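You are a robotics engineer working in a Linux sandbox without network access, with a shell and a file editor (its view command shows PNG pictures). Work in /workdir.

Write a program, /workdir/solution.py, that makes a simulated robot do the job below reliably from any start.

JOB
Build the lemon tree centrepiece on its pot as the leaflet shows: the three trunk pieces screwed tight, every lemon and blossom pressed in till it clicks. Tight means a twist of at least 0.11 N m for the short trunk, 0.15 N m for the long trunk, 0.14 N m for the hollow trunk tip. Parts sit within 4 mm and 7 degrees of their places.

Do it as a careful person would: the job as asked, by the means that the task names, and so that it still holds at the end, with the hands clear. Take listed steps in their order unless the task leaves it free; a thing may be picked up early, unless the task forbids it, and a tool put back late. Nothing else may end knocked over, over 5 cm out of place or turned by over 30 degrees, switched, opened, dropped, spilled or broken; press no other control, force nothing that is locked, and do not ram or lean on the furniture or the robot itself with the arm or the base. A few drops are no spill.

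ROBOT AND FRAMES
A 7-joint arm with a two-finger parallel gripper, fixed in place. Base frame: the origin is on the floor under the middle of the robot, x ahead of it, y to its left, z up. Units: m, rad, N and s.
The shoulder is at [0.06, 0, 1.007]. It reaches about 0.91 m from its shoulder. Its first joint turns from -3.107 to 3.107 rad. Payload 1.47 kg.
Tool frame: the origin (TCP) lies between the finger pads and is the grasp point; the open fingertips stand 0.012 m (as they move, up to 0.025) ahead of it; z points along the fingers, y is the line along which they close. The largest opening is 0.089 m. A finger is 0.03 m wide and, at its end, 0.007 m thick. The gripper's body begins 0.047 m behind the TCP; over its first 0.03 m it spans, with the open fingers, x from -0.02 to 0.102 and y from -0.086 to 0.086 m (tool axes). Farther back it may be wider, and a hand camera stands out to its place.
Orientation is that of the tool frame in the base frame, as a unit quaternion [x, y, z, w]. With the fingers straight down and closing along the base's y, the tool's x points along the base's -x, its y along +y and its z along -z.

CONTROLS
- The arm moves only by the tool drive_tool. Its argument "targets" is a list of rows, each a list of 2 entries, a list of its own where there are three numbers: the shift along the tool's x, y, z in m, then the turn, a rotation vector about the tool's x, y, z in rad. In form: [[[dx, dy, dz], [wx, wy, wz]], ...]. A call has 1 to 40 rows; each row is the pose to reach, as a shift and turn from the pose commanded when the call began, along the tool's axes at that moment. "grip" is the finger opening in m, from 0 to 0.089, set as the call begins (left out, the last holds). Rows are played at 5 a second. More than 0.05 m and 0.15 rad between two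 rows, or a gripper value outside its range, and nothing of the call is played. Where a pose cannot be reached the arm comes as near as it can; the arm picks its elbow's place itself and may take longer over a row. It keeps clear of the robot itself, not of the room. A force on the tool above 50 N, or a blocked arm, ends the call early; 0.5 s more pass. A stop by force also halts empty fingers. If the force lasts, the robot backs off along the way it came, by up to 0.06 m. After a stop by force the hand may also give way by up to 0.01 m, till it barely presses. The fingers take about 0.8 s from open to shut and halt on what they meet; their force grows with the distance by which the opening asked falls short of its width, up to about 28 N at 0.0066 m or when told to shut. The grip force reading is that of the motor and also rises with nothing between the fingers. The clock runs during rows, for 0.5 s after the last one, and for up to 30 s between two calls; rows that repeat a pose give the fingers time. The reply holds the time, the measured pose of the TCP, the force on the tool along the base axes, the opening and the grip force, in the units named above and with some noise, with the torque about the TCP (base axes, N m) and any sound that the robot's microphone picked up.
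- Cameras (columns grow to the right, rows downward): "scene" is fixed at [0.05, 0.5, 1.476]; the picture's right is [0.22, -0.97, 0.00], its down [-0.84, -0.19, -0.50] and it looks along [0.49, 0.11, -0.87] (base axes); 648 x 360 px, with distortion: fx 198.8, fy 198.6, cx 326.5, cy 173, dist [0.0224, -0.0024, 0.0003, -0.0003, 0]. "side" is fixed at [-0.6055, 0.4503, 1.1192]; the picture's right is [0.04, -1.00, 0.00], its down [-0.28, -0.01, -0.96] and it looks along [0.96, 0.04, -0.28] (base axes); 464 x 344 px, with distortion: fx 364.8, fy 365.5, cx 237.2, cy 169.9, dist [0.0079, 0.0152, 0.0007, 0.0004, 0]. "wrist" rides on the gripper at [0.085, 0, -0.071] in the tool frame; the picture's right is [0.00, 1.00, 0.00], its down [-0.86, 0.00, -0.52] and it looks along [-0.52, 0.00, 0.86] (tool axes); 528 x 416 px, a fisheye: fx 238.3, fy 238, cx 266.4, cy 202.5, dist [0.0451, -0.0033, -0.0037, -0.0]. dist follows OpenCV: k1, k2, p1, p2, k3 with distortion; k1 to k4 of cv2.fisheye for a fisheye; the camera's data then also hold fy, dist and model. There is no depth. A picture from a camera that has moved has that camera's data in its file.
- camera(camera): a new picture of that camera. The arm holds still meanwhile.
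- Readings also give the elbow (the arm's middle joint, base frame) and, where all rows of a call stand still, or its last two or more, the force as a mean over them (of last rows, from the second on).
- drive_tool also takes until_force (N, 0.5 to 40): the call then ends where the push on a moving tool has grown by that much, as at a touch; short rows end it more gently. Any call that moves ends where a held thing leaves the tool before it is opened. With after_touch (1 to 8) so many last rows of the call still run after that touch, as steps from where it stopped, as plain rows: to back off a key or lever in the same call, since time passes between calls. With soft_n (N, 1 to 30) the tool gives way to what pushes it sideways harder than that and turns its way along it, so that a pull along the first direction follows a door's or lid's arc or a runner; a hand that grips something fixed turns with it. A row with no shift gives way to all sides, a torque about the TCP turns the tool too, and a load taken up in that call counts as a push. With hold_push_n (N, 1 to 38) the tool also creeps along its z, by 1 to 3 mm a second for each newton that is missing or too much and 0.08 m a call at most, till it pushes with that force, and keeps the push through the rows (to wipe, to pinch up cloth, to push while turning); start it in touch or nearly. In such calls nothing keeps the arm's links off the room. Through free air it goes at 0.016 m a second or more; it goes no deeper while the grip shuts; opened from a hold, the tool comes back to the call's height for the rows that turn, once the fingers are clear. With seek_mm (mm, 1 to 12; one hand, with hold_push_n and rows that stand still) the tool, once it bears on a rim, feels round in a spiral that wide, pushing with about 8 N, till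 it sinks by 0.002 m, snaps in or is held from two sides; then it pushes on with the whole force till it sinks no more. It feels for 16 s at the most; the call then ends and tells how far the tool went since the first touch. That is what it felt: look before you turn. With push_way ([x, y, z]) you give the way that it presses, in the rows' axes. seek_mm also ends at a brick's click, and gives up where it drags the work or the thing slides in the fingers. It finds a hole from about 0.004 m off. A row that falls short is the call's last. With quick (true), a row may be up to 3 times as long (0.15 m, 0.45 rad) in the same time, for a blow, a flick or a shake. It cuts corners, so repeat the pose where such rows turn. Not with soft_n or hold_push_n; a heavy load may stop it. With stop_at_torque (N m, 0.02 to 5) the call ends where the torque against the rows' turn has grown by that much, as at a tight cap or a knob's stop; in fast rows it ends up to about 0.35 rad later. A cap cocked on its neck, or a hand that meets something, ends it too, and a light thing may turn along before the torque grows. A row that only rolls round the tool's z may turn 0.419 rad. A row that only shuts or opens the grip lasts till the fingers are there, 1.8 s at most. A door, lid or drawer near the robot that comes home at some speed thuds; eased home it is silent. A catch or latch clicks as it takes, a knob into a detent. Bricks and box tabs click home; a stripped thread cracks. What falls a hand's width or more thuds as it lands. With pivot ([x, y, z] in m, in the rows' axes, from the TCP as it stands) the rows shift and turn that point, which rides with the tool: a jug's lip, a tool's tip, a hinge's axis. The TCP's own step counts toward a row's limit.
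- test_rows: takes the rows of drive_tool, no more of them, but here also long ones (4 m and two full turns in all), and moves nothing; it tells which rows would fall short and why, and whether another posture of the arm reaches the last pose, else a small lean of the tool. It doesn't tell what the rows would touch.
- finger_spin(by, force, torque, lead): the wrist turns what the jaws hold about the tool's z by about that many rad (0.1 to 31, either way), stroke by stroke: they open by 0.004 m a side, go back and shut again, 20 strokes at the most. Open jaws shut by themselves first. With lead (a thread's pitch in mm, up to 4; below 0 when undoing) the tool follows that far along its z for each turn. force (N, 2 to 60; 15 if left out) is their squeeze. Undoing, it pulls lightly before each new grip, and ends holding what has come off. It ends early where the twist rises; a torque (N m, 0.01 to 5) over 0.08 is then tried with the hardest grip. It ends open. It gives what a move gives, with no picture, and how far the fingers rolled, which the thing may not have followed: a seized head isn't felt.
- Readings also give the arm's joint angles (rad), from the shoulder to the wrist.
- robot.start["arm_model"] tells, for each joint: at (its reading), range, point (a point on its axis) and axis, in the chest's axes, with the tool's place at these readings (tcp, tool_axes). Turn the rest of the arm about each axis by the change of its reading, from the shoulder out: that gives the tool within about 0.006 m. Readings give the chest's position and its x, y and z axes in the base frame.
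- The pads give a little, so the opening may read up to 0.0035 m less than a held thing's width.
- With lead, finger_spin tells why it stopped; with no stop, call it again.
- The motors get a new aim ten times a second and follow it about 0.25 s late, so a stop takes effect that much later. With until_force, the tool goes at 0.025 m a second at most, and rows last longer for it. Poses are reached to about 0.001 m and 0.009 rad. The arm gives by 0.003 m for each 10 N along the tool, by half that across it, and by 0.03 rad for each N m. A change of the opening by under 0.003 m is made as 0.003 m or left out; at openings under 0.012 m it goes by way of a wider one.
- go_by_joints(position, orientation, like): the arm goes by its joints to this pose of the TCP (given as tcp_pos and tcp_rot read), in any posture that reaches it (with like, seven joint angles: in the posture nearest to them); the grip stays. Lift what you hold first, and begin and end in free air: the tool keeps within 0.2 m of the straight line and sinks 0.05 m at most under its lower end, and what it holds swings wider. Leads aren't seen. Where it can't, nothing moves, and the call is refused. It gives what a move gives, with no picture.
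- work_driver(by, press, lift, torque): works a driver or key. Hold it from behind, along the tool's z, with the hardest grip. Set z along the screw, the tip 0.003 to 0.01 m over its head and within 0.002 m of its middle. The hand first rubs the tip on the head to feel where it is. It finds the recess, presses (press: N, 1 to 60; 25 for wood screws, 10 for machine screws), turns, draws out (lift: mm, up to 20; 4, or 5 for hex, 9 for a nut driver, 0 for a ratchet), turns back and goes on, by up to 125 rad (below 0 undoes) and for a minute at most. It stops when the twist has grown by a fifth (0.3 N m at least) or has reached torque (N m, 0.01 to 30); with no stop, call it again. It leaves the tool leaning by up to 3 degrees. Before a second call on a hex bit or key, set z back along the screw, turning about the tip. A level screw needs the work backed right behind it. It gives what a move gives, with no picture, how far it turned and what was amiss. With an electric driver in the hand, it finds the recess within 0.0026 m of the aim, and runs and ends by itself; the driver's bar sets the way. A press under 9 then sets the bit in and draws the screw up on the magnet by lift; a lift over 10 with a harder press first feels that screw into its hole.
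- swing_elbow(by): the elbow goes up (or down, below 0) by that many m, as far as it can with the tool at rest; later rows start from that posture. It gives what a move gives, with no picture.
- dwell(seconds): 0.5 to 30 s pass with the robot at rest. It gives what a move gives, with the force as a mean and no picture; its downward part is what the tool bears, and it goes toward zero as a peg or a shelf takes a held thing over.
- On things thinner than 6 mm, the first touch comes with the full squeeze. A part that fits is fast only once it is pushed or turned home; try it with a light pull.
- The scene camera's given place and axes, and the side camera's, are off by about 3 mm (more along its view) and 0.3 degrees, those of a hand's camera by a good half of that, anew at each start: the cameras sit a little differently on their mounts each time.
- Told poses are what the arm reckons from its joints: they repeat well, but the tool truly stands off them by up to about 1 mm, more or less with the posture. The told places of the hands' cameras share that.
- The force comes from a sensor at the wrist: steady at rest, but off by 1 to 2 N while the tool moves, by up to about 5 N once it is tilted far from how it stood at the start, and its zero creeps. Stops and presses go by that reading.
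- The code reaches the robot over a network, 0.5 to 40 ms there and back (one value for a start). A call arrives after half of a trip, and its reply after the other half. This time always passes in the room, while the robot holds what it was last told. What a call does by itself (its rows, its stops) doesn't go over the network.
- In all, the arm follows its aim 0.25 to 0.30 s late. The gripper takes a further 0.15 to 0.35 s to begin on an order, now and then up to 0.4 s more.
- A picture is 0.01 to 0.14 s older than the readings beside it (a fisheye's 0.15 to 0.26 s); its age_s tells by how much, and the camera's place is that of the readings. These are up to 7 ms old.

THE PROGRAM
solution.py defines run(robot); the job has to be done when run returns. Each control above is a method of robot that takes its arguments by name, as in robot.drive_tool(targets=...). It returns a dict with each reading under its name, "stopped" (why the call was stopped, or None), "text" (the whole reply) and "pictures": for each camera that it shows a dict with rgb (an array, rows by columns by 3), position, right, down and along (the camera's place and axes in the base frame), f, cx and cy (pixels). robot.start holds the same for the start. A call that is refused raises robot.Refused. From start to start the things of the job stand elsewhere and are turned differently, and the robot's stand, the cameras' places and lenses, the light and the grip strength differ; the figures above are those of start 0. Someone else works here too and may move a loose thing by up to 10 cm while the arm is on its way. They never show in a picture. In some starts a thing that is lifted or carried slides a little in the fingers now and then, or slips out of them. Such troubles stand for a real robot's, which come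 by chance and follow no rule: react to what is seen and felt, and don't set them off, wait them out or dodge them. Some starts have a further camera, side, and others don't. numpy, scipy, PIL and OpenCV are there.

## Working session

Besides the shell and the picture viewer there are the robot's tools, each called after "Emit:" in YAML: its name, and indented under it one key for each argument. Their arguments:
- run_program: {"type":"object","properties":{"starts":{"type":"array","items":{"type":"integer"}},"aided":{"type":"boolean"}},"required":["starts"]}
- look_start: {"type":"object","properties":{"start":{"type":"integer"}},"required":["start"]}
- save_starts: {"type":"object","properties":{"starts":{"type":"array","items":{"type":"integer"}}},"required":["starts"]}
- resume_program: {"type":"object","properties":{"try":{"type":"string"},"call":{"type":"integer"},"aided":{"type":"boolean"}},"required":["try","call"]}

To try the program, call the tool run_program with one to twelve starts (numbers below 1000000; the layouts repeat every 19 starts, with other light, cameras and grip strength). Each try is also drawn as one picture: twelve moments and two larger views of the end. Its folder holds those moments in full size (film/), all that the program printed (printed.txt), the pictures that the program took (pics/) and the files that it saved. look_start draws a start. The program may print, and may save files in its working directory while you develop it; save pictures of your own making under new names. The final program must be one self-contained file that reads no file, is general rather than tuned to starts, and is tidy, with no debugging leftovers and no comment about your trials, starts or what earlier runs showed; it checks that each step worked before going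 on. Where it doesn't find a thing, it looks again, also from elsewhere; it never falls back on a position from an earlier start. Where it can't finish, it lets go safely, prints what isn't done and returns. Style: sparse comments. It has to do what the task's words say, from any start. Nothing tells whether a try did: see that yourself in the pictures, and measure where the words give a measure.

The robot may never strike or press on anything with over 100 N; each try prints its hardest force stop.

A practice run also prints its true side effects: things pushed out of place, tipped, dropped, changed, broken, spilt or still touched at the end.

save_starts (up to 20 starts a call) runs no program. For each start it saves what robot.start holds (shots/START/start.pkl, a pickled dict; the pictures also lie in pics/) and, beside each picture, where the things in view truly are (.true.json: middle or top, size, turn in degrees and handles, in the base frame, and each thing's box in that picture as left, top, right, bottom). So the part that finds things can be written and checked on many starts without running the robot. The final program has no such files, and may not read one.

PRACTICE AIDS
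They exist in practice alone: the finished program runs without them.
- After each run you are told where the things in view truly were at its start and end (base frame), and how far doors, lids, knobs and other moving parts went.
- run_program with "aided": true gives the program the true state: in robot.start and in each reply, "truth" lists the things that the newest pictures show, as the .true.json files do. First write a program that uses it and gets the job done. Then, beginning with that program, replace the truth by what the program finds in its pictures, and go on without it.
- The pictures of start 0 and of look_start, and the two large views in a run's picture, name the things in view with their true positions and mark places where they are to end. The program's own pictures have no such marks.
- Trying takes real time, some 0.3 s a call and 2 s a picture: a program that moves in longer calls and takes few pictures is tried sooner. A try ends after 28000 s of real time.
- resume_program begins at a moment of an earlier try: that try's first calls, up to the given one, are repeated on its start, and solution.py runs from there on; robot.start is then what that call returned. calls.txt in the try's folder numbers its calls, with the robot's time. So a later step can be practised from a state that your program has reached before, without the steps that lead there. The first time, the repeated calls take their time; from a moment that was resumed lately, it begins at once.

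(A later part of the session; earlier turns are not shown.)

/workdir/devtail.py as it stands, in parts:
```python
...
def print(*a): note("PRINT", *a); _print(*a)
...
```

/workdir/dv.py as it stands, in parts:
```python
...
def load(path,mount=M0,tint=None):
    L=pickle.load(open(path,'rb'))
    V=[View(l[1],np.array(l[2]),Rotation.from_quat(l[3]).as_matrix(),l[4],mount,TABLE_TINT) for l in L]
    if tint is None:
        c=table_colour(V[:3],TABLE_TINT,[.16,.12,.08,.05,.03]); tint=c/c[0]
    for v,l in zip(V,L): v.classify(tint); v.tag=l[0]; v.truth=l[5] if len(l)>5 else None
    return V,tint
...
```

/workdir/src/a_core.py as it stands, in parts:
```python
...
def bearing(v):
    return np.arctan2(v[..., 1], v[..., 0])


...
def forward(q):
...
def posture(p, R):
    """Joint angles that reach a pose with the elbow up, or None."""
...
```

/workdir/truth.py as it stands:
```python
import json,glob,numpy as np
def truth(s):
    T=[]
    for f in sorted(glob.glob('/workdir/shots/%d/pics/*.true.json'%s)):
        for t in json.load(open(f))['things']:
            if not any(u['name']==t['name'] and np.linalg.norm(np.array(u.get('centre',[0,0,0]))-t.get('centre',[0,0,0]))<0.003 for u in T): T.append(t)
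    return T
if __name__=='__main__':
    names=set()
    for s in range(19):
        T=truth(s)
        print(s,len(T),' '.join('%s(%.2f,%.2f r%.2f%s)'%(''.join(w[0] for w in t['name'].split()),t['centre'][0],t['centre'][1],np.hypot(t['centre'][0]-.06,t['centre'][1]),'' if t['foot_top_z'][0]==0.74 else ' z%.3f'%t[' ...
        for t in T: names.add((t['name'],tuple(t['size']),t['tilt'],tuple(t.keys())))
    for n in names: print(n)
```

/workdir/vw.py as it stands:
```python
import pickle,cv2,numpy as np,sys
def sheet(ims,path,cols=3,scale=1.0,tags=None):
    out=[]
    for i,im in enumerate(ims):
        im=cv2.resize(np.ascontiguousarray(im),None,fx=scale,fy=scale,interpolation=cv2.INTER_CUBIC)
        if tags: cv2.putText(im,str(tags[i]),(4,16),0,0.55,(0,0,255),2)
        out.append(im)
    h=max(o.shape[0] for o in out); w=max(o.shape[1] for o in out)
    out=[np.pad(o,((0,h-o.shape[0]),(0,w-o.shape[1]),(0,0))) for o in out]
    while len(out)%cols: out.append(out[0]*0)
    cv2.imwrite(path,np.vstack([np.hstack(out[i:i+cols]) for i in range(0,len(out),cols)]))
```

```bash
cd /workdir && cat src/e_hand.py src/f_room.py
```

```text
# ---------------------------------------------------------------- the hand

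STILL = [[0.0] * 3] * 2


class Hand:
    """The robot's controls in base coordinates."""

    def __init__(self, robot):
        self.robot, self.reading = robot, robot.start
        lens = robot.start["pictures"]["wrist"]
        axes = np.array([lens["right"], lens["down"], lens["along"]]).T
        self.mount = np.r_[(lens["position"] - self.p) @ self.R, rotvec(self.R.T @ axes)]
        self.tint, self.sounds = TABLE_TINT, []

    @property
    def p(self):
        return np.array(self.reading["tcp_pos"])

    @property
    def R(self):
        return Rotation.from_quat(self.reading["tcp_rot"]).as_matrix()

    @property
    def width(self):
        return self.reading["width"]

    @property
    def force(self):
        return np.array(self.reading.get("mean force", self.reading["force"]))

    @property
    def joints(self):
        return np.array(self.reading["joint angles"])

    def call(self, control, **arguments):
        try:
            self.reading = getattr(self.robot, control)(**arguments)
        except self.robot.Refused as refusal:
            raise Trouble(f"{control} was refused: {refusal}")
        self.sounds += [line for line in self.reading["text"].splitlines() if line.startswith("heard")]
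        return self.reading["stopped"]

    def jump(self, p, R):
        q = posture(p, R)
        if q is None:
            raise Trouble("a pose is out of reach")
        if self.call("go_by_joints", position=p.tolist(), orientation=Rotation.from_matrix(R).as_quat().tolist(),
                     like=q.tolist()):
            raise Trouble("the arm was stopped on its way")

    def shift(self, *legs, turn=np.zeros(3), step=0.03, rest=0, **options):
        """Moves by each of these shifts in turn; tells whether something stopped it."""
        points = [np.zeros(3)]
        for leg in legs:
            count = int(max(np.linalg.norm(leg) / step, np.linalg.norm(turn) / 0.12)) + 1
            points += list(np.linspace(points[-1], points[-1] + leg, count + 1)[1:])
        turns = np.linspace(np.zeros(3), turn, len(points))
        rows = [[(p @ self.R).tolist(), (w @ self.R).tolist()] for p, w in zip(points[1:], turns[1:])]
        return self.call("drive_tool", targets=rows + rows[-1:] * rest, **options)

    def go(self, p, R=None, **options):
        return self.shift(p - self.p, turn=np.zeros(3) if R is None else rotvec(R @ self.R.T), **options)

    def grip(self, width):
        self.call("drive_tool", targets=[STILL], grip=float(min(width, WIDEST)))

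    def look(self):
        self.call("dwell", seconds=0.8)
        picture = self.robot.camera(camera="wrist")["pictures"]["wrist"]
        return View(picture, self.p, self.R, self.width, self.mount, self.tint)


# ---------------------------------------------------------------- room to move

def leaflet_points(foot, turn):
    along, up = np.meshgrid(np.arange(-0.22, 0.221, 0.01), np.arange(0, 0.311, 0.01))
    edge = foot + along.reshape(-1, 1) * level(turn + np.pi / 2)
    up = up.reshape(-1, 1)
    return np.r_[edge + up * (np.sin(0.5) * level(turn) + np.cos(0.5) * UP), edge + (0.19 - 0.14 * up) * level(turn)
                 + up * np.cos(0.5) * UP]


def fence_points(corners):
    """A wall round the far sides of the table, for whatever stands beyond them."""
    box = cv2.boxPoints(cv2.minAreaRect(corners))
    middle, points = box.mean(0), []
    for a, b in zip(box, np.roll(box, 1, 0)):
        outward = unit((a + b) / 2 - middle)
        if outward @ unit(SHOULDER[:2] - middle) < 0.6:
            points += [[*p, z] for p in np.linspace(a, b, 50) + 0.06 * outward for z in np.arange(TABLE, 1.0, 0.025)]
    return np.array(points)


def box_gap(points, boxes):
    boxes = np.array(boxes)
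    outside = np.maximum(boxes[:, None, :, 0] - points, points - boxes[:, None, :, 1]).clip(0)
    return np.sqrt((outside ** 2).sum(-1).min(initial=1.0))


def clearance(cloud, p, R, width, held=None):
    """The least distance from the hand, and what it holds, to the table and to these points."""
    boxes = finger_boxes(width)[:4] + [PALM, CAMERA_BOX, WRIST_BOX]
    local = (cloud - p) @ R
    local = local[(np.abs(local - [0.02, 0, -0.07]) < [0.15, 0.13, 0.22]).all(1)]
    ends = np.array(boxes) * R[2, :, None]
    lowest = min(ends.min(2).sum(1).min(), (ends * [[1], [-1], [1]]).min(2).sum(1).min())
    gap = p[2] + lowest - TABLE
    if held is not None:
        q = (local - held.base) @ held.turn
        gap = min(gap, box_gap(np.c_[np.hypot(q[:, 0], q[:, 1]), q[:, 2]],
                               [((0, held.kind.radius), (0, held.kind.height))]))
    local[:, 1] = np.abs(local[:, 1])
    return min(gap, box_gap(local, boxes))


def forearm_clearance(cloud, q):
    joints = forward(q)[2]
    spine = np.r_[np.linspace(joints[3], joints[4], 10), joints[6:]]
    tall = cloud[cloud[:, 2] > spine[:, 2].min() - 0.1]
    return np.linalg.norm(tall[:, None] - spine, axis=-1).min(initial=1.0) - 0.06


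def in_hand(kind, tilt):
    """The pose in the tool frame of a part that is gripped with this tilt."""
    turn = orientation(0, tilt).T
    # A wreath's low hub leaves room only for the lower corner of tilted pads.
    aside = -0.01 * np.clip(tilt / 0.3, -1, 1) if kind in WREATHS else 0.0
    contact = np.array([aside, 0, fingertip(kind.width) - kind.grip_depth])
    return Part(kind, contact - kind.grip_height * turn[:, 2], turn)


def tool_pose(part, held):
    """Where the tool is when the part that it holds has this pose."""
    R = part.turn @ held.turn.T
    return part.base - R @ held.base, R


def spun(part, angle):
    return Part(part.kind, part.base, part.turn @ rot(angle * UP), part.match)


def ease(cloud, part, held, width, rises):
    """How freely the hand can come straight down on a part, or with it: 0 or less where it cannot."""
    p, R = tool_pose(part, held)
    q = posture(p, R)
    if q is None or posture(p + max(rises) * UP, R) is None:
        return -1.0
    cloud = cloud[(apart(cloud, p) < 0.2) | (cloud[:, 2] > 0.86)]
    gap = forearm_clearance(cloud, q)
    for rise in rises:
        gap = min(gap, clearance(cloud, p + rise * UP, R, width))
        if gap < 0.0025:
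            return gap - 0.0025
    awkward = 0.1 * abs(q[6]) / np.pi + 0.3 * ramp(abs(q[6]), 2.5, 3) + 0.5 * ramp(-abs(q[5]), -0.5, 0)
    return (min(gap / 0.01, 1) + 0.3 * min(gap / 0.03, 1)) * (1 - 0.7 * awkward)


def route(cloud, q0, p, R, width, held):
    """Poses that lead from joint angles q0 to a pose, as low over the table as is safe."""
    p0, R0 = forward(q0)[:2]
    q1 = posture(p, R)
    if q1 is None:
        return None

    def raised(p, R, z):
        p = np.r_[p[:2], max(z, p[2])]
        for _ in range(20):
            q = posture(p, R)
            if q is not None:
                return p, R, q
            p = p - 0.015 * level(heading(p))

    def gap(q):
        return min(clearance(cloud, *forward(q)[:2], width, held), forearm_clearance(cloud, q))

    def clear(a, b):
        count = int(np.abs(a - b)[:6].max() / 0.04 + abs(a - b)[6] / 0.15) + 3
        ends = gap(a), gap(b)
        for share in np.linspace(0, 1, count):
            travelled = np.linalg.norm(forward(a + share * (b - a))[0] - [forward(a)[0], forward(b)[0]], axis=1)
            if gap(a + share * (b - a)) < min(0.025, *(0.7 * np.maximum(ends, 0.003) + 0.1 * travelled)):
                return False
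        return True

    if clear(q0, q1):
        return [(p, R)]
    for z in np.arange(min(p0[2], p[2]) + 0.03, 1.25, 0.03):
        stops = [raised(a, A, z) for a, A in ((p0, R0), (p, R)) if a[2] < z]
        if None not in stops:
            postures = [q0] + [s[2] for s in stops] + [q1]
            if all(clear(a, b) for a, b in zip(postures, postures[1:])):
                return [s[:2] for s in stops] + [(p, R)]
    return None
```

```bash
cd /workdir && cat src/g_build.py; cat dv.py tr.py
```

```text
# ---------------------------------------------------------------- building

KIT = [SHORT_TRUNK, LARGE_WREATH, LONG_TRUNK] + [LEMON] * 7 + [BLOSSOM] * 4 + [SMALL_WREATH, TRUNK_TIP, LEAFY_LEMON]
TILTS = (0, 0.15, -0.15, 0.3, -0.3, 0.42, -0.45, 0.52, 0.62, -0.6, 0.75, -0.75, 0.9, -0.9, 1.05, 1.2)
TWIST = 0.19
GIVE = 0.00055


@dataclass(eq=False)
class Seat:
    """Where a part's foot ends, on the part that bears it. entry: how far it slides in, or on, to get there."""
    kind: Kind
    bearer: Part
    offset: np.ndarray
    entry: float
    yaw: float = 0.0

    @property
    def place(self):
        return Part(self.kind, self.bearer.base + self.bearer.turn @ self.offset, rot(self.yaw * UP))


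class Builder:
    def __init__(self, robot):
        self.hand = Hand(robot)
        self.fixed, self.loose, self.built = np.zeros((0, 3)), [], []
        self.held = self.origin = None
        self.front = 0.0

    # -- moving

    def cloud(self, without=None):
        return np.concatenate([self.fixed] + [p.points for p in self.loose + self.built if p is not without])

    def way_to(self, p, R):
        return route(self.cloud(), self.hand.joints, p, R, self.hand.width, self.held)

    def travel(self, *poses):
        """Goes to the first of these poses that has a free way."""
        for pose in poses:
            for p, R in self.way_to(*pose) or []:
                self.hand.jump(p, R)
            if np.linalg.norm(self.hand.p - pose[0]) < 0.004:
                return
        raise Trouble("there is no free way")

    def steer(self, point, target, tolerance=0.00035):
        """Brings a point, given in the tool frame, to a target. Small steps overshoot, so they are cut short."""
        for _ in range(4):
            error = target - self.hand.p - self.hand.R @ point
            size = np.linalg.norm(error)
            if size < tolerance:
                return
            if self.hand.shift(error * (1 if size > 0.002 else 0.55), step=0.012, rest=2, until_force=6):
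                raise Trouble("the hand met something")

    def rise(self, height):
        if self.hand.shift(height * UP, step=0.012):
            raise Trouble("the hand was stopped on its way up")

    # -- looking

    def look_from(self, poses):
        views = []
        for pose in poses:
            if self.way_to(*pose):
                self.travel(pose)
                views.append(self.hand.look())
        return views

    @staticmethod
    def outlook(direction, radius, z, turn, tilt=0.0):
        return np.r_[(SHOULDER + radius * level(direction))[:2], z], orientation(direction + turn, tilt)

    def find_pot(self):
        hand, views = self.hand, []
        for radius, directions in ((0.38, (-0.7, 0, 0.7)), (0.45, (1.2, 0.35, -0.35, -1.2))):
            for direction in directions:
                hand.jump(*self.outlook(direction, radius, 1.05, 2.9))
                views.append(hand.look())
            colour = table_colour(views, TABLE_TINT, [0.16, 0.12, 0.08, 0.05, 0.03])
            hand.tint = TABLE_TINT if colour is None else colour / colour[0]
            for view in views:
                view.classify(hand.tint)
            chart = Chart(views, (0.4, 0), 0.7, 0.005)
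            for foot, _ in chart.peaks(chart.standing(POT), 0.4, 0.1):
                return Part(POT, foot)
        raise Trouble("the pot was not found")

    def calibrate_on(self, pot):
        hand, views, ahead = self.hand, [], heading(pot.base)
        poses = [(pot.at(0.27), turn, 0) for turn in (2.6, 0.5, -1.6)]
        poses += [(pot.at(0.16), turn, 0) for turn in (-2.6, -0.9, 0.9, 2.6)]
        poses += [(pot.at(0.2) + 0.07 * side * level(ahead + np.pi / 2), 2.6, 0) for side in (-1, 1)]
        poses += [(pot.at(0.2) - 0.07 * level(ahead), 0, 0.3)]
        for p, turn, tilt in poses:
            hand.jump(p, orientation(ahead + turn, tilt))
            views.append(hand.look())
        hand.mount, pot = calibrate(pot, views, hand.mount)
        note("mount", mm(hand.mount), pot.base)  # DEV
        self.built = [pot]

    def survey(self, thorough=False):
        """Finds the parts that are still to be built in."""
        pot = self.built[0]
        ahead = heading(pot.base)
        poses = [self.outlook(ahead + a, 0.38, 1.05, 2.9) for a in (1.1, 0.55, 0, -0.55, -1.1)]
        poses += [self.outlook(ahead + a, 0.58, 1.07, 0, 0.3) for a in (-0.8, -0.27, 0.27, 0.8)]
        if thorough:
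            poses += [self.outlook(ahead + a, 0.5, 1.06, 1.5 * np.sign(a)) for a in (0.9, 0.4, -0.4, -0.9)]
        views = [v.past(self.built) for v in self.look_from(poses)]
        chart = Chart(views, pot.base, 0.72, 0.003)
        if not len(self.fixed):
            self.table = chart.table_top()
            foot, self.front = Chart(views, pot.base, 0.7, 0.005).leaflet(ahead)
            self.leaflet = leaflet_points(foot, self.front)
            self.fixed = np.r_[self.leaflet, fence_points(self.table), chart.trays(chart.within(self.table))]
        wanted = list(KIT)
        for part in self.built[1:]:
            wanted.remove(part.kind)
        self.loose = identify(chart, chart.within(self.table), wanted)
        for part in self.loose: note("found", part.kind.name, part.base, "%.2f" % part.match)  # DEV
        if len(self.loose) < len(wanted) and not thorough:
            self.survey(True)

    def nearer(self, view, part):
        return [p for p in self.loose + self.built if p is not part and apart(p.base, part.base) < 0.2
                and np.linalg.norm(p.at(0.03) - view.eye) < np.linalg.norm(part.at(0.03) - view.eye)]

    def measure(self, part, views, spread, **options):
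        found = fit(part, views, spread, **options)
        note("measure", part.kind.name, mm(found.base - part.base), mm(rotvec(found.turn @ part.turn.T)), "%.2f" % found.match, found.base, versus(found, views[-1]))  # DEV
        if found.match < 0.25:
            raise Trouble(f"the {part.kind.name} is not where it was")
        part.base, part.turn = found.base, found.turn

    def measure_tree(self, bearer, views):
        """Measures a part of the tree anew, and moves the rest along with it."""
        above = [p for p in self.built if p.base[2] > bearer.base[2]]
        before = copy(bearer)
        yaw = 0.05 * bool(bearer.kind.period)
        self.measure(bearer, [v.past(above) for v in views], [0.002, 0.002, 0.001, 0.002, 0.002, yaw])
        for part in self.built:
            if part is not bearer:
                part.base = part.base + (bearer.base - before.base) * [1, 1, 0]

    def look_in_hand(self):
        """Takes a picture, follows a slide of the held part, and returns the view past that part."""
        view = self.hand.look()
        if self.hand.width < self.held.kind.width - 0.008:
            raise Trouble(f"the {self.held.kind.name} is gone from the hand")
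        guess, close = self.held.carried(view.tcp, view.tool), view.limited_to(view.round_fingers)
        firm = fit(guess, [close], [0.0003, 0.0003, 0.0003, 0.004, 0.006, 0.01], view.tool, reaches=(3, 2, 2))
        slid = fit(guess, [close], [0.002, 0.0005, 0.004, 0.005, 0.05, 0.01], view.tool, reaches=(12, 7, 4, 2.5, 2))
        found = slid if slid.match > firm.match + 0.08 else firm
        for f in (firm, slid): note("held", f is found, mm(f.seen_from(view.tcp, view.tool).base - self.held.base), mm(view.tool.T @ rotvec(f.turn @ guess.turn.T)), "%.2f" % f.match, versus(f, view))  # DEV
        self.held = found.seen_from(view.tcp, view.tool)
        return view.past([found])

    # -- picking

    def options(self, part, seats, tilt):
        """Grips with this tilt that suit both the part and a seat: (score, grip, seat, spin at the seat)."""
        kind, cloud = part.kind, self.cloud(part)
        spins = np.arange(0, 2 * np.pi, np.pi / 12)
        grips = [spun(in_hand(kind, tilt), spin) for spin in spins]
        picks = [(ease(cloud, part, held, kind.width + 0.016, (0, 0.03, 0.07)), held) for held in grips]
        picks = sorted((p for p in picks if p[0] > 0), key=lambda p: -p[0])[:6 if kind.period else 1]
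        turns = np.arange(0, 6.28, kind.period) if kind.period else spins
        for (first, held), seat, spin in product(picks, seats, turns):
            second = ease(cloud, spun(seat.place, spin), held, kind.width + 0.008, (0, 0.025, 0.06))
            if second > 0:
                yield min(first, second) + 0.1 * (first + second) - abs(tilt), held, seat, spin

    def plan(self, seats):
        """A part for one of these seats, with the grip that leaves the hand the most room."""
        kind = seats[0].kind
        parts = sorted((p for p in self.loose if p.kind is kind), key=lambda p: apart(p.base, SHOULDER))
        for part in parts[len(seats) - 1::-1] + parts[len(seats):]:
            found = []
            for tilt in TILTS:
                if not any(option[0] > 1.3 - abs(tilt) for option in found):
                    found += self.options(part, seats, tilt)
            if found:
                best = max(found, key=lambda option: option[0])
                note("plan", kind.name, part.base, "score %.2f" % best[0], "tilt %.2f" % np.arcsin(-best[1].axis[0]))  # DEV
                return part, *best[1:]
        raise Trouble(f"no {kind.name} can be reached" if parts else f"no {kind.name} was found")

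    def pick(self, part, held):
        hand, kind = self.hand, part.kind
        hand.grip(kind.width + 0.016)
        p, R = tool_pose(part, held)
        overhead = -(R @ LENS) * [1, 1, 0]
        self.travel(*[(p + rise * UP + share * overhead, R) for rise in (0.1, 0.15) for share in (0.75, 0.35, 0)])
        start, views = copy(part), []

        def look_again():
            view = hand.look()
            views.append(view.past(self.nearer(view, part)))
            self.measure(copy(part), views[-1:], [0.004, 0.004, 0.001, 0, 0, 0.05 * bool(kind.period)])
            part.base, part.turn = start.base, start.turn
            self.measure(part, views, [0.004, 0.004, 0.002, 0, 0, 0.05 * bool(kind.period)])

        look_again()
        above = max(0.035, part.points[:, 2].max() + 0.012 - (p + 0.025 * R[:, 2])[2])
        self.travel((part.base - R @ held.base + above * UP, R))
        look_again()
        self.steer(held.base, part.base + above * UP, 0.001)
        self.steer(held.base, part.base, 0.0006)
        look_again()
        self.steer(held.base, part.base)
        self.origin, self.held = part, part.seen_from(hand.p, hand.R)
        self.loose.remove(part)
        hand.grip(0)
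        self.rise(0.035)
        self.look_in_hand()

    # -- placing

    def foot(self):
        return self.hand.p + self.hand.R @ self.held.base

    def bear_down(self, zero, force, floor, step=0.0015):
        """Lowers the held part until it bears with this force, clicks or reaches the floor; gives way sideways."""
        hand, heard = self.hand, len(self.hand.sounds)
        for _ in range(40):
            load = hand.force - zero
            if load[2] >= force or self.foot()[2] <= floor or "snap" in " ".join(hand.sounds[heard:]):
                break
            aside = 0.0002 * (load - np.clip(load, -0.7, 0.7)) * [1, 1, 0]
            down = min(step, GIVE * (force - load[2]) + 0.0004) if load[2] > 1 else step
            if hand.shift(aside - down * UP, rest=2):
                raise Trouble("the hand was stopped as it pushed")
        return hand.force[2] - zero[2]

    def unload(self, zero):
        for _ in range(4):
            load = self.hand.force - zero
            if np.linalg.norm(load) < 1.5:
                return
            self.hand.shift(load * [0.0002, 0.0002, 0.85 * GIVE], step=0.004, rest=2)

    def feel_in(self, seat):
        """Tries the likeliest spots with light touches until the held part enters; returns the force at rest."""
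        hand, aim = self.hand, seat.place.base + seat.entry * UP
        ticks = np.arange(-0.003, 0.0031, 0.0001)
        spots = aim + np.stack(np.meshgrid(ticks, ticks, [0.0]), -1).reshape(-1, 3)
        odds = np.exp(-0.5 * (apart(spots, aim) / 0.0008) ** 2) + 0.01 * np.exp(-apart(spots, aim) / 0.001)
        rim, rise = aim[2], 0.003
        for touch in range(45):
            self.steer(self.held.base, np.r_[spots[odds.argmax(), :2], rim + rise])
            zero = hand.force
            self.bear_down(zero, 1.5, rim - 0.004)
            note("peck", touch, mm(self.foot() - aim), hand.force - zero)  # DEV
            if self.foot()[2] < rim - 0.0033:
                return zero
            rim, rise = (self.foot()[2] if touch == 0 else max(rim, self.foot()[2])), 0.0012
            odds *= 1 - 0.97 * np.exp(-(apart(spots, self.foot()) / 0.00055) ** 4)
            self.rise(0.003)
        raise Trouble(f"the {seat.kind.name} does not go in")

    def let_go(self):
        kind, self.held = self.held.kind, None
        self.hand.grip(kind.width + 0.008)

    def screw_tight(self, part):
        hand = self.hand
        R = hand.R
        for _ in range(4):
            if hand.call("finger_spin", by=31.0, force=15.0, torque=0.12, lead=1.25):
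                break
        hand.go(hand.p, R, rest=1)
        zero = hand.reading["ft_torque"][2]
        hand.grip(0)
        for _ in range(45):
            twist = hand.reading["ft_torque"][2] - zero
            if twist >= TWIST - 0.001:
                break
            hand.shift(np.zeros(3), turn=-np.clip(0.17 * (TWIST - twist), 0.01, 0.03) * UP, rest=2)
        else:
            raise Trouble(f"the {part.kind.name} does not come tight")
        hand.grip(part.kind.width + 0.008)

    def place(self, seat, spin):
        hand, kind = self.hand, seat.kind
        p, R = tool_pose(spun(seat.place, spin), self.held)
        p = p + seat.entry * UP
        overhead = -(R @ LENS) * [1, 1, 0]
        self.travel(*[(p + rise * UP + share * overhead, R)
                      for rise, share in ((0.04, 0.3), (0.04, 0), (0.07, 0), (0.1, 0))])
        views = [self.look_in_hand()]
        if kind not in WREATHS:
            self.measure_tree(seat.bearer, views)
        p, R = tool_pose(spun(seat.place, spin), self.held)
        hand.jump(p + (seat.entry + 0.015) * UP, R)
        views.append(self.look_in_hand())
        if kind not in WREATHS:
            self.measure_tree(seat.bearer, views)
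        zero = self.feel_in(seat)
        if kind in WREATHS:
            hand.shift((seat.place.base[2] + 0.004 - self.foot()[2]) * UP, step=0.0015, rest=2, until_force=3)
        self.bear_down(zero, 4, seat.place.base[2] - 0.004, 0.002)
        note("down", mm(self.foot() - seat.place.base))  # DEV
        if kind not in TRUNKS + WREATHS:
            self.bear_down(zero, 26, seat.place.base[2] - 0.006, 0.002)
            note("pressed", mm(self.foot() - seat.place.base), hand.force - zero)  # DEV
        self.unload(zero)
        part = Part(kind, seat.place.base, hand.R @ self.held.turn if kind.period else np.eye(3))
        if kind in TRUNKS:
            self.held = None
            self.screw_tight(part)
        else:
            self.let_go()
        self.built.append(part)
        self.rise(0.06)
        return part

    def inspect(self, part):
        """Measures a part that is built in, from the hand's side and from across."""
        views = [self.hand.look()]
        if part.kind in TRUNKS + WREATHS:
            ahead, top = heading(part.base), part.at(part.kind.height + 0.07)
            views += self.look_from([(top, orientation(ahead + turn)) for turn in (2.1, 0, -2.1)])
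            self.measure_tree(part, views)
        else:
            self.measure(copy(part), views, [0.0005, 0.0005, 0.003, 0.01, 0.01, 0])

    def mount(self, seats):
        """Builds one part into one of these seats, and strikes that seat off."""
        part, held, seat, spin = self.plan(seats)
        self.pick(part, held)
        part = self.place(seat, spin)
        self.inspect(part)
        seats.remove(seat)
        return part

    def fill(self, seats):
        while seats:
            part = self.mount(seats)
        return part

    def build(self):
        self.calibrate_on(self.find_pot())
        self.survey()
        pot = self.built[0]
        short = self.fill([Seat(SHORT_TRUNK, pot, 0.07 * UP, 0.016)])
        large = self.fill([Seat(LARGE_WREATH, short, 0.032 * UP, STUD, self.front)])
        long = self.fill([Seat(LONG_TRUNK, large, HUB * UP, 0.016)])
        self.fill([Seat(LEMON, large, s - 0.013 * UP, 0.013) for s in LOWER_SOCKETS])
        self.fill([Seat(BLOSSOM, large, s - 0.013 * UP, 0.013) for s in BLOSSOM_SOCKETS])
        facing = bearing(large.turn[:, 0])
        facing = self.front + np.pi + wrap(facing - self.front, np.pi / 2)
        small = self.fill([Seat(SMALL_WREATH, long, 0.06 * UP, STUD, facing)])
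        tip = self.fill([Seat(TRUNK_TIP, small, HUB * UP, 0.016)])
        self.fill([Seat(LEMON, small, s - 0.013 * UP, 0.013) for s in UPPER_SOCKETS])
        self.fill([Seat(LEAFY_LEMON, tip, 0.033 * UP, 0.013)])


def run(robot):
    try:
        Builder(robot).build()
    except Trouble as trouble:
        print("Not done:", trouble)
import glob,pickle
note=print
exec(''.join(open(f).read() for f in sorted(glob.glob('/workdir/src/[a-z]_*.py'))))
np.set_printoptions(precision=4,suppress=True,linewidth=200)
from vw import sheet
from truth import truth
M0=np.r_[LENS,rotvec(np.array([[0,1,0],[-SIGHT[2],0,SIGHT[0]],SIGHT]).T)]
def load(path,mount=M0,tint=None):
    L=pickle.load(open(path,'rb'))
    V=[View(l[1],np.array(l[2]),Rotation.from_quat(l[3]).as_matrix(),l[4],mount,TABLE_TINT) for l in L]
    if tint is None:
        c=table_colour(V[:3],TABLE_TINT,[.16,.12,.08,.05,.03]); tint=c/c[0]
    for v,l in zip(V,L): v.classify(tint); v.tag=l[0]; v.truth=l[5] if len(l)>5 else None
    return V,tint
def paint(v):
    o=np.zeros_like(v.rgb)
    for k,c in (('yellow',(0,255,255)),('green',(0,200,0)),('white',(255,255,255)),('brown',(0,0,255)),('table',(110,80,60))): o+=v.maps[k][...,None]*c
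    o=np.clip(o,0,255); o[~v.usable]*=.3; return o.astype(np.uint8)
def bgr(v,g=.7): return (255*(v.rgb[...,::-1]/255)**g).astype(np.uint8).copy()
def tri(vs,px):
    A=np.zeros((3,3));b=np.zeros(3)
    for v,p in zip(vs,px):
        d=v.ray(np.array(p,float)); M=np.eye(3)-np.outer(d,d); A+=M; b+=M@v.eye
    X=np.linalg.solve(A,b); return X,[(v.project(X)-p).round(1) for v,p in zip(vs,px)]
def draw(v,parts,h=70,sc=3,c=None):
    if c is None: c=v.project(parts[0].at(parts[0].kind.height/2))
    x,y=np.clip(c,h,[528-h,416-h]).astype(int); im=cv2.resize(bgr(v)[y-h:y+h,x-h:x+h],None,fx=sc,fy=sc,interpolation=cv2.INTER_CUBIC)
    for p in parts:
        P,N,E,W=trace(p,v,2)
        for q,e,w in zip(v.project(p.base+P@p.turn.T),E,W):
            f=lambda q:tuple((((q-[x-h,y-h]+.5)*sc-.5)*16).round().astype(int).tolist())
            cv2.circle(im,f(q),14,(255,0,0) if w>.4 else (0,0,255),-1,cv2.LINE_AA,4)
    return im
import json,os
def loadrun(d,only=None):
    if not os.path.isdir(d): d=glob.glob('/workdir/runs/*'+d)[-1]
    meta=pickle.load(open(d+'/meta.pkl','rb'))
    calls=[int(l.split()[0]) for l in open(d+'/calls.txt') if 'camera' in l]
    files=sorted(glob.glob(d+'/pics/*_wrist.png'),key=lambda f:int(os.path.basename(f).split('_')[0]))[1:]
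    assert len(calls)==len(files),(len(calls),len(files))
    F=dict(zip(calls,files)); V={}
    for n,p,R,w,mount,tint,tr in meta:
        if only is not None and not only[0]<=n<=only[1]: continue
        pic=json.load(open(F[n][:-4]+'.json')); pic['rgb']=cv2.imread(F[n])[...,::-1]
        v=View(pic,p,R,w,meta[-1][4],meta[-1][5]); v.n=n; v.truth=tr; v.width=w; V[n]=v
    return V
import sys,pickle,glob,numpy as np
def events(d):
    meta=pickle.load(open(d+'/meta.pkl','rb')); known=[]
    for n,p,R,w,m,t,T in meta:
        for t in T or []:
            c=np.array(t['centre']); same=[k for k in known if k[0]==t['name'] and np.linalg.norm(k[1]-c)<.003]
            if not same:
                known.append((t['name'],c))
                if n>64 and np.linalg.norm(c-p)>.07: print(n,t['name'],c,t['tilt'],'tcp',p)
if __name__=='__main__':
    for a in sys.argv[1:]: d=glob.glob('/workdir/runs/*'+a)[-1]; print(d); events(d)
```

```bash
cd /workdir && ls runs | tail -20 && d=$(ls -d runs/012*21) && ls $d $d/film && sed -n 55,80p $d/calls.txt | cut -c1-220 && grep -n -E "^#(6[0-9]|7[0-2]) " $d/log.txt | cut -c1-220; nproc; free -g
```

```text
005_start0
006_start0
007_start0
008_start0
009_start20
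009_start21
009_start22
009_start23
009_start27
009_start32
009_start33
009_start36
010_start27
010_start32
011_start21
011_start32
012_start21
012_start27
012_start32
012_start36
runs/012_start21:
calls.txt
film
film.png
log.txt
meta.pkl
pics
printed.txt
solution.py

runs/012_start21/film:
00_0s.png
01_18s.png
02_30s.png
03_49s.png
04_67s.png
05_79s.png
06_103s.png
07_116s.png
08_199s.png
09_275s.png
10_305s.png
11_340s.png
55 73.3 s go_by_joints
56 74.6 s dwell
57 74.6 s camera
58 76.0 s go_by_joints
59 77.3 s dwell
60 77.3 s camera
61 78.8 s go_by_joints
62 80.2 s dwell
63 80.2 s camera
64 82.4 s go_by_joints
65 83.7 s dwell
66 83.7 s camera
67 91.2 s drive_tool
68 94.0 s go_by_joints
69 95.3 s dwell
70 95.4 s camera
71 97.3 s go_by_joints
72 98.6 s dwell
73 98.6 s camera
74 102.8 s drive_tool
75 104.1 s dwell
76 104.1 s camera
77 105.3 s drive_tool
78 106.5 s drive_tool
79 107.6 s drive_tool
80 108.8 s drive_tool
22:#61   > go_by t79 [ 615.7  166.7 1070.3] F [ 0.   0.2 -0.1] Tz -0.02 w 0.0888  
23:#64   > go_by t82 [ 455.9  423.8 1070.2] F [-0.4  0.1  0.1] Tz -0.02 w 0.0888  
24:#66 leaflet [0.6942 0.2544 0.74  ] -0.039252757883044095 0.5780884
25:#66 found lemon [ 0.3698 -0.0038  0.7386] 0.82
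26:#66 found lemon [0.3137 0.0996 0.7396] 0.82
27:#66 found lemon [0.3941 0.0861 0.7391] 0.82
28:#66 found lemon [0.3    0.2839 0.7408] 0.82
29:#66 found lemon [ 0.2942 -0.1197  0.738 ] 0.81
30:#66 found lemon [0.6392 0.0617 0.7388] 0.80
31:#66 found lemon [0.4544 0.5091 0.7392] 0.78
32:#66 found leafy lemon [0.6101 0.3744 0.7397] 0.67
33:#66 found blossom [ 0.5381 -0.1806  0.7399] 0.29
34:#66 found blossom [ 0.6053 -0.138   0.7398] 0.29
35:#66 found blossom [ 0.4857 -0.3462  0.74  ] 0.24
36:#66 found blossom [ 0.3198 -0.3705  0.7399] 0.21
37:#66 found large wreath [ 0.6459 -0.3442  0.7389] 0.77
38:#66 found small wreath [0.5705 0.2257 0.7391] 0.75
39:#66 found short trunk [ 0.4248 -0.1023  0.739 ] 0.69
40:#66 found long trunk [ 0.3723 -0.2148  0.739 ] 0.63
41:#66 found trunk tip [ 0.675  -0.1822  0.7392] 0.73
42:#66 plan short trunk [ 0.4248 -0.1023  0.739 ] score 1.32 tilt -0.00
43:#67   > drive 0.044 t91 [ 455.1  424.5 1070. ] M [-0.4  0.2  0.1] Tz -0.03 w 0.044  
44:#68   > go_by t94 [363.2 -85.4 875.8] F [0.  0.1 0.5] Tz -0.01 w 0.044  
45:#70 measure short trunk [-0.4 -0.   0. ] [0. 0. 0.] 0.62 [ 0.4244 -0.1023  0.739 ] | true-me [0.6 0.3 1. ] tilt 0/0.0
46:#70 measure short trunk [-0.4 -0.   0. ] [0. 0. 0.] 0.62 [ 0.4244 -0.1023  0.7391] | true-me [0.6 0.3 0.9] tilt 0/0.0
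47:#71   > go_by t97 [ 424.2 -102.5  853.9] F [-0.6  0.   0.2] Tz 0.0 w 0.044  
2
               total        used        free      shared  buff/cache   available
Mem:               3           0           3           0           0           3
Swap:              0           0           0
```

View /workdir/runs/012_start21/film.png

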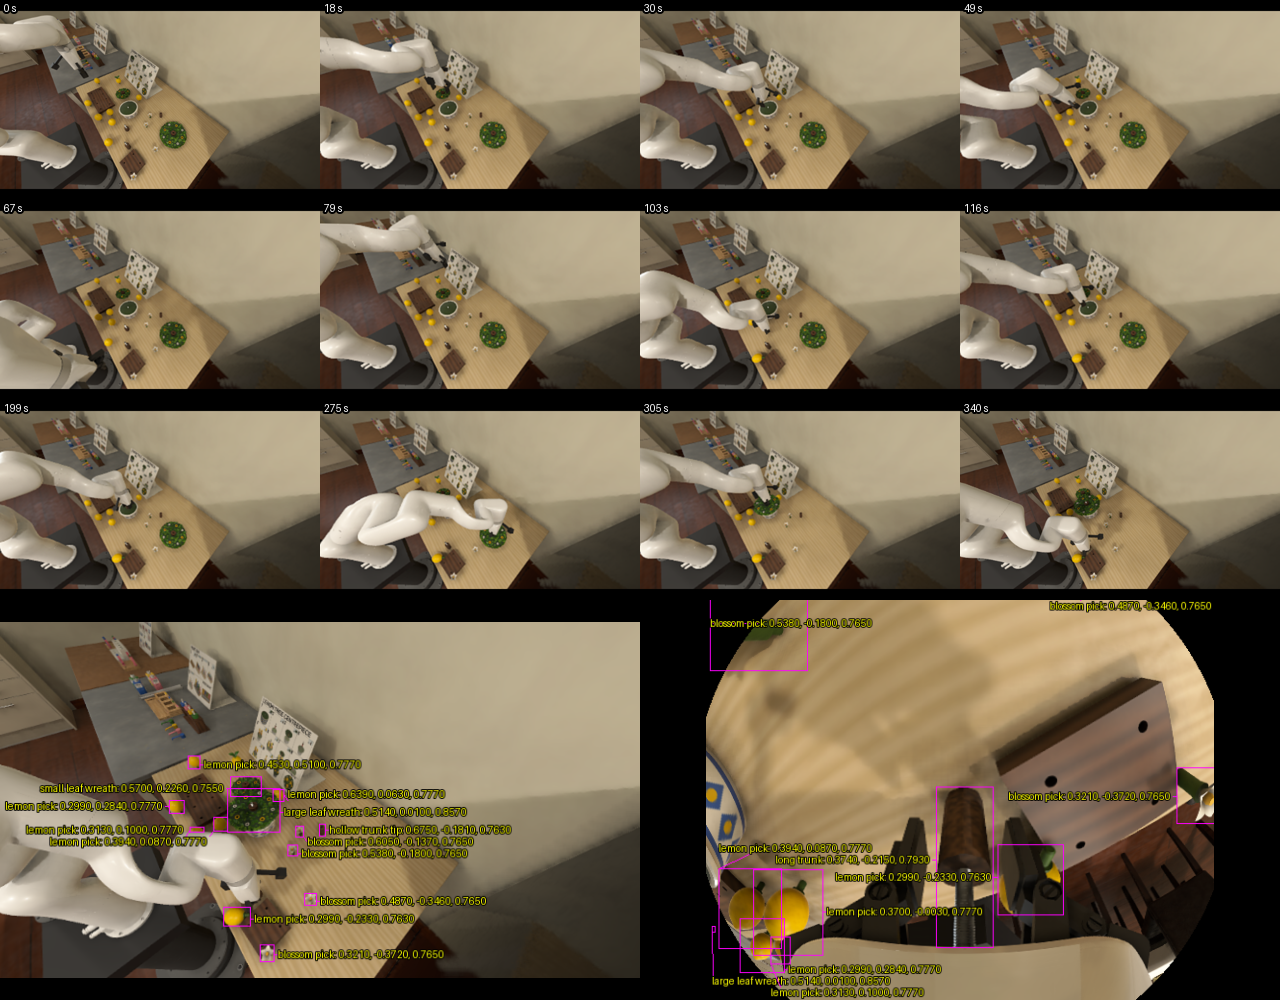

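```bash
cd /workdir && cat > /tmp/a.py <<'E'
from dv import *
meta=pickle.load(open('runs/012_start21/meta.pkl','rb'))
for n,p,R,w,m,t,T in meta:
    if 30<n<80:
        print(n,p,[(t['centre'],t['tilt']) for t in T or [] if t['name']=='lemon pick' and t['centre'][1]<-.05])
a=[x for x in meta if x[0]==66][0]; b=[x for x in meta if x[0]==70][0]
qa=posture(a[1],a[2]); qb=posture(b[1],b[2]); print(qa,qb)
for s in np.linspace(0,1,11):
    p,R,P,A=forward(qa+s*(qb-qa)); print(round(s,1),p,np.degrees(bearing(R[:,0])).round(),R[:,2], P[4],P[6])
E
python3 -c "exec(open('/tmp/a.py').read())"
```

```text
33 [ 0.517  -0.0595  0.9398] [([0.295, -0.12, 0.777], 0)]
36 [0.5138 0.079  0.9397] [([0.295, -0.12, 0.777], 0)]
39 [0.4452 0.0085 0.9397] [([0.295, -0.12, 0.777], 0)]
42 [0.2256 0.342  1.0495] [([0.295, -0.12, 0.777], 0)]
45 [0.3791 0.2056 1.0498] [([0.295, -0.12, 0.777], 0)]
48 [0.4392 0.0087 1.0498] [([0.295, -0.12, 0.777], 0)]
51 [ 0.3879 -0.1911  1.0496] [([0.295, -0.12, 0.777], 0)]
54 [ 0.2399 -0.3342  1.0496] [([0.295, -0.12, 0.777], 0)]
57 [ 0.4726 -0.4079  1.0699] [([0.295, -0.12, 0.777], 0)]
60 [ 0.6221 -0.1429  1.0705] [([0.295, -0.12, 0.777], 0)]
63 [0.6156 0.1663 1.0701] [([0.295, -0.12, 0.777], 0)]
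66 [0.4559 0.4238 1.07  ] [([0.295, -0.12, 0.777], 0)]
70 [ 0.3632 -0.0854  0.8758] [([0.299, -0.233, 0.763], 93)]
73 [ 0.4243 -0.1024  0.854 ] [([0.299, -0.233, 0.763], 93)]
76 [ 0.4246 -0.1026  0.7756] [([0.299, -0.233, 0.763], 93)]
[ 0.8195  0.1081  0.      1.7102 -0.0001  1.0257 -0.0001] [-0.2757 -0.3997  0.      2.7131  0.0027  0.8285 -0.0169]
0.0 [0.4559 0.4238 1.07  ] 47.0 [ 0.2002  0.2142 -0.956 ] [0.3568 0.3178 1.2839] [0.4259 0.3917 1.2134]
0.1 [0.4832 0.3638 1.0523] 41.0 [ 0.2006  0.1726 -0.9643] [0.3781 0.2734 1.2704] [0.4531 0.3379 1.1969]
0.2 [0.5014 0.3023 1.0341] 35.0 [ 0.1943  0.1335 -0.9718] [0.3924 0.2276 1.2562] [0.4722 0.2823 1.1799]
0.3 [0.5104 0.2409 1.0155] 28.0 [ 0.182   0.098  -0.9784] [0.3999 0.1817 1.2414] [0.4831 0.2262 1.1622]
0.4 [0.5106 0.1809 0.9964] 22.0 [ 0.1644  0.0668 -0.9841] [0.4006 0.1366 1.226 ] [0.486  0.1709 1.144 ]
0.5 [0.5024 0.1235 0.977 ] 16.0 [ 0.1424  0.0408 -0.989 ] [0.3948 0.0933 1.21  ] [0.481  0.1174 1.1253]
0.6 [0.4864 0.0701 0.9572] 10.0 [ 0.1168  0.0204 -0.9929] [0.3831 0.0529 1.1935] [0.4689 0.067  1.1062]
0.7 [0.4635 0.0216 0.9372] 4.0 [ 0.0888  0.0061 -0.996 ] [0.3659 0.0162 1.1764] [0.4501 0.0207 1.0866]
0.8 [ 0.4345 -0.0209  0.9169] -3.0 [ 0.0593 -0.0017 -0.9982] [ 0.3441 -0.0161  1.159 ] [ 0.4256 -0.0207  1.0666]
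0.9 [ 0.4007 -0.0568  0.8964] -9.0 [ 0.0294 -0.0031 -0.9996] [ 0.3185 -0.0434  1.1411] [ 0.3963 -0.0563  1.0464]
1.0 [ 0.3632 -0.0854  0.8758] -15.0 [ 0.0003  0.002  -1.    ] [ 0.29   -0.0651  1.1228] [ 0.3632 -0.0857  1.0258]
```

```bash
cd /workdir && d=$(ls -d runs/011*21); tail -5 $d/calls.txt; grep -E "go_by|plan" $d/log.txt | tail -12 | cut -c1-160; python3 tr.py 011_start21 011_start32 012_start27 012_start32 012_start21 | cut -c1-150; cat runs/012_start21/printed.txt | head
```

```text
188 341.2 s dwell
189 341.2 s camera
190 344.4 s go_by_joints
191 345.7 s dwell
192 345.7 s camera
#91   > go_by  t120 [0.5141, 0.0096, 0.8771] F [0.1, 0.0, -0.2] T [-0.01, 0.0, -0.01] w 0.0272 27.6  
#119   > go_by  t259 [0.5141, 0.0088, 0.9575] F [0.0, -0.4, -0.2] T [0.04, -0.01, -0.01] w 0.0355 0.1  
#122   > go_by  t264 [0.5141, 0.0086, 0.9574] F [0.0, 0.3, -0.1] T [-0.05, -0.02, -0.01] w 0.0355 0.0  
#125   > go_by  t268 [0.5142, 0.0089, 0.9575] F [-0.1, -0.3, -0.1] T [0.03, -0.04, 0.0] w 0.0355 0.0  
#127 plan large wreath [ 0.6451 -0.3443  0.7404] score 1.38 tilt 0.00
#129   > go_by  t274 [0.5938, -0.3067, 0.883] F [0.0, 0.0, 0.3] T [-0.02, -0.02, -0.01] w 0.0467 0.1  
#132   > go_by  t277 [0.6453, -0.3432, 0.8192] F [-0.3, 0.4, -0.4] T [-0.08, -0.07, 0.0] w 0.0467 0.1  
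#143   > go_by  t289 [0.4915, -0.0019, 0.9717] F [-0.4, -0.2, -0.7] T [0.02, -0.07, -0.01] w 0.032 27.8  
#146   > go_by  t291 [0.5148, 0.0089, 0.9469] F [-0.7, 0.0, -0.8] T [-0.03, -0.13, -0.01] w 0.032 27.9  
#184   > go_by  t335 [0.5144, 0.0091, 0.9417] F [-0.1, 0.0, 0.3] T [-0.01, -0.01, 0.0] w 0.0392 0.0  
#187   > go_by  t340 [0.5148, 0.0095, 0.9419] F [-0.4, 0.3, 0.1] T [-0.07, -0.07, -0.01] w 0.0392 0.1  
#190   > go_by  t344 [0.5146, 0.0092, 0.9417] F [0.0, 0.3, 0.1] T [-0.06, -0.01, -0.02] w 0.0392 0.1  
/workdir/runs/011_start21
183 large leaf wreath [0.514 0.01  0.857] 0 tcp [0.5138 0.0092 0.9472]
/workdir/runs/011_start32
186 large leaf wreath [0.515 0.211 0.857] 0 tcp [0.5134 0.2116 0.9436]
/workdir/runs/012_start27
171 large leaf wreath [0.426 0.441 0.857] 0 tcp [0.4258 0.4405 0.9482]
/workdir/runs/012_start32
173 large leaf wreath [0.514 0.211 0.857] 0 tcp [0.5125 0.2112 0.9435]
/workdir/runs/012_start21
70 lemon pick [ 0.299 -0.233  0.763] 93 tcp [ 0.3632 -0.0854  0.8758]
157 large leaf wreath [0.514 0.01  0.857] 0 tcp [0.5139 0.0094 0.9452]
Not done: the hand met something
```

```bash
cd /workdir && d=$(ls -d runs/011*21); grep -E "^#(6[0-9]|7[0-9]) " $d/log.txt | grep -v found | cut -c1-190; diff <(sed -n '/def call/,/def look/p' $d/solution.py) <(sed -n '/def call/,/def look/p' runs/012_start21/solution.py); grep -E "^#(6[0-9]|7[0-9]) " runs/012_start21/log.txt | grep -v found | cut -c1-190; ls runs/012_start21/pics | head -30 | tail -8
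```

```text
#61   > go_by  t79 [0.6154, 0.1664, 1.0694] F [-0.5, 0.6, -0.2] T [-0.1, -0.08, -0.03] w 0.0888 0.0  
#64   > go_by  t83 [0.4563, 0.4225, 1.0696] F [-0.1, 0.0, 0.3] T [-0.03, -0.03, -0.02] w 0.0888 0.0  
#66 leaflet [0.6942 0.2543 0.74  ] -0.039541118167408684 0.5738005
#66 plan short trunk [ 0.4253 -0.1027  0.7395] score 1.32 tilt 0.00
#67   > drive {'grip': 0.044} t92 [0.455, 0.4242, 1.0699] F [-0.2, 0.3, 0.0] T [-0.05, -0.05, -0.03] w 0.044 0.1  
#68   > go_by  t94 [0.3642, -0.0859, 0.8761] F [-0.1, -0.3, 0.3] T [0.04, -0.02, -0.02] w 0.044 0.1  
#70 measure short trunk [-0.9  0.1  0. ] [0. 0. 0.] 0.61 [ 0.4245 -0.1025  0.7395] | true-me [0.5 0.5 0.5] tilt 0/0.0
#70 measure short trunk [-0.9  0.1  0.1] [0. 0. 0.] 0.61 [ 0.4245 -0.1025  0.7396] | true-me [0.5 0.5 0.4] tilt 0/0.0
#71   > go_by  t98 [0.4245, -0.1028, 0.8542] F [-0.4, -0.4, 0.0] T [0.04, -0.07, -0.01] w 0.044 0.0  
#73 measure short trunk [ 0.   0.2 -0.2] [0. 0. 0.] 0.63 [ 0.4245 -0.1023  0.7394] | true-me [0.5 0.3 0.6] tilt 0/0.0
#73 measure short trunk [-0.8  0.3  0.2] [0. 0. 0.] 0.62 [ 0.4245 -0.1024  0.7397] | true-me [0.5 0.4 0.3] tilt 0/0.0
#74   > drive {'until_force': 6} t103 [0.4237, -0.102, 0.7772] F [-0.5, 0.0, -0.1] T [0.0, -0.08, 0.0] w 0.044 0.2  
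#75   > drive {'until_force': 6} t104 [0.4244, -0.1028, 0.7762] F [-0.3, -0.1, 0.2] T [0.0, -0.05, 0.0] w 0.044 0.1  
#77 measure short trunk [-0.4  0.2  0.2] [0. 0. 0.] 0.52 [ 0.4241 -0.1022  0.7398] | true-me [0.9 0.2 0.2] tilt 0/0.0
#77 measure short trunk [-0.7  0.3  0.8] [0. 0. 0.] 0.56 [ 0.4247 -0.1024  0.7403] | true-me [ 0.3  0.4 -0.3] tilt 0/0.0
#78   > drive {'until_force': 6} t106 [0.4253, -0.1021, 0.7771] F [-0.1, 0.0, 0.2] T [-0.01, -0.02, -0.01] w 0.044 0.0  
#79   > drive {'until_force': 6} t107 [0.4252, -0.1021, 0.777] F [0.0, 0.0, 0.1] T [-0.01, -0.01, -0.01] w 0.044 0.2  
43c43
<                     note("  >", name[:5], opts or "", "t%.0f" % r["time_s"], r["tcp_pos"], "F", r["force"], "T", r["ft_torque"], "w", r["width"], r["grasp_force"], (r["stopped"] or "")[:70], extra or "")
---
>                     note("  >", name[:5], *opts.values(), "t%.0f" % r["time_s"], mm(r["tcp_pos"]), "M" if "mean force" in r else "F", np.round(r.get("mean force", r["force"]), 1), "Tz", r["ft_torque"][2], "w", r["width"], (r["stopped"] or "")[:70], extra or "")
#61   > go_by t79 [ 615.7  166.7 1070.3] F [ 0.   0.2 -0.1] Tz -0.02 w 0.0888  
#64   > go_by t82 [ 455.9  423.8 1070.2] F [-0.4  0.1  0.1] Tz -0.02 w 0.0888  
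#66 leaflet [0.6942 0.2544 0.74  ] -0.039252757883044095 0.5780884
#66 plan short trunk [ 0.4248 -0.1023  0.739 ] score 1.32 tilt -0.00
#67   > drive 0.044 t91 [ 455.1  424.5 1070. ] M [-0.4  0.2  0.1] Tz -0.03 w 0.044  
#68   > go_by t94 [363.2 -85.4 875.8] F [0.  0.1 0.5] Tz -0.01 w 0.044  
#70 measure short trunk [-0.4 -0.   0. ] [0. 0. 0.] 0.62 [ 0.4244 -0.1023  0.739 ] | true-me [0.6 0.3 1. ] tilt 0/0.0
#70 measure short trunk [-0.4 -0.   0. ] [0. 0. 0.] 0.62 [ 0.4244 -0.1023  0.7391] | true-me [0.6 0.3 0.9] tilt 0/0.0
#71   > go_by t97 [ 424.2 -102.5  853.9] F [-0.6  0.   0.2] Tz 0.0 w 0.044  
#73 measure short trunk [-0.1  0.  -0.2] [0. 0. 0.] 0.62 [ 0.4243 -0.1023  0.7388] | true-me [0.7 0.3 1.2] tilt 0/0.0
#73 measure short trunk [-0.4 -0.  -0.3] [0. 0. 0.] 0.63 [ 0.4243 -0.1023  0.7388] | true-me [0.7 0.3 1.2] tilt 0/0.0
#74   > drive 6 t103 [ 424.5 -102.6  775.5] M [-0.4 -0.6  0. ] Tz 0.0 w 0.044  
#76 measure short trunk [-0.1  0.2  0.1] [0. 0. 0.] 0.50 [ 0.4242 -0.102   0.7388] | true-me [0.8 0.  1.2] tilt 0/0.0
#76 measure short trunk [-0.4  0.1  0.1] [0. 0. 0.] 0.56 [ 0.4244 -0.1022  0.7391] | true-me [0.6 0.2 0.9] tilt 0/0.0
#77   > drive 6 t105 [ 424.6 -102.6  775.6] M [-0.4 -0.6  0.2] Tz 0.0 w 0.044  
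#78   > drive 6 t106 [ 423.7 -101.9  775.5] M [-0.3 -0.4  0.1] Tz 0.0 w 0.044  
#79   > drive 6 t108 [ 424.7 -102.6  775.8] M [-0.6 -0.5 -0. ] Tz 0.0 w 0.044  
033_wrist.json
033_wrist.png
036_wrist.json
036_wrist.png
040_wrist.json
040_wrist.png
043_wrist.json
043_wrist.png
```

```bash
cd /workdir && cp solution.py /tmp/sol_dev.py && cat > solution.py <<'E'
def run(robot):
    print(robot.start["text"][:900])
E
```

```text
(no output)
```

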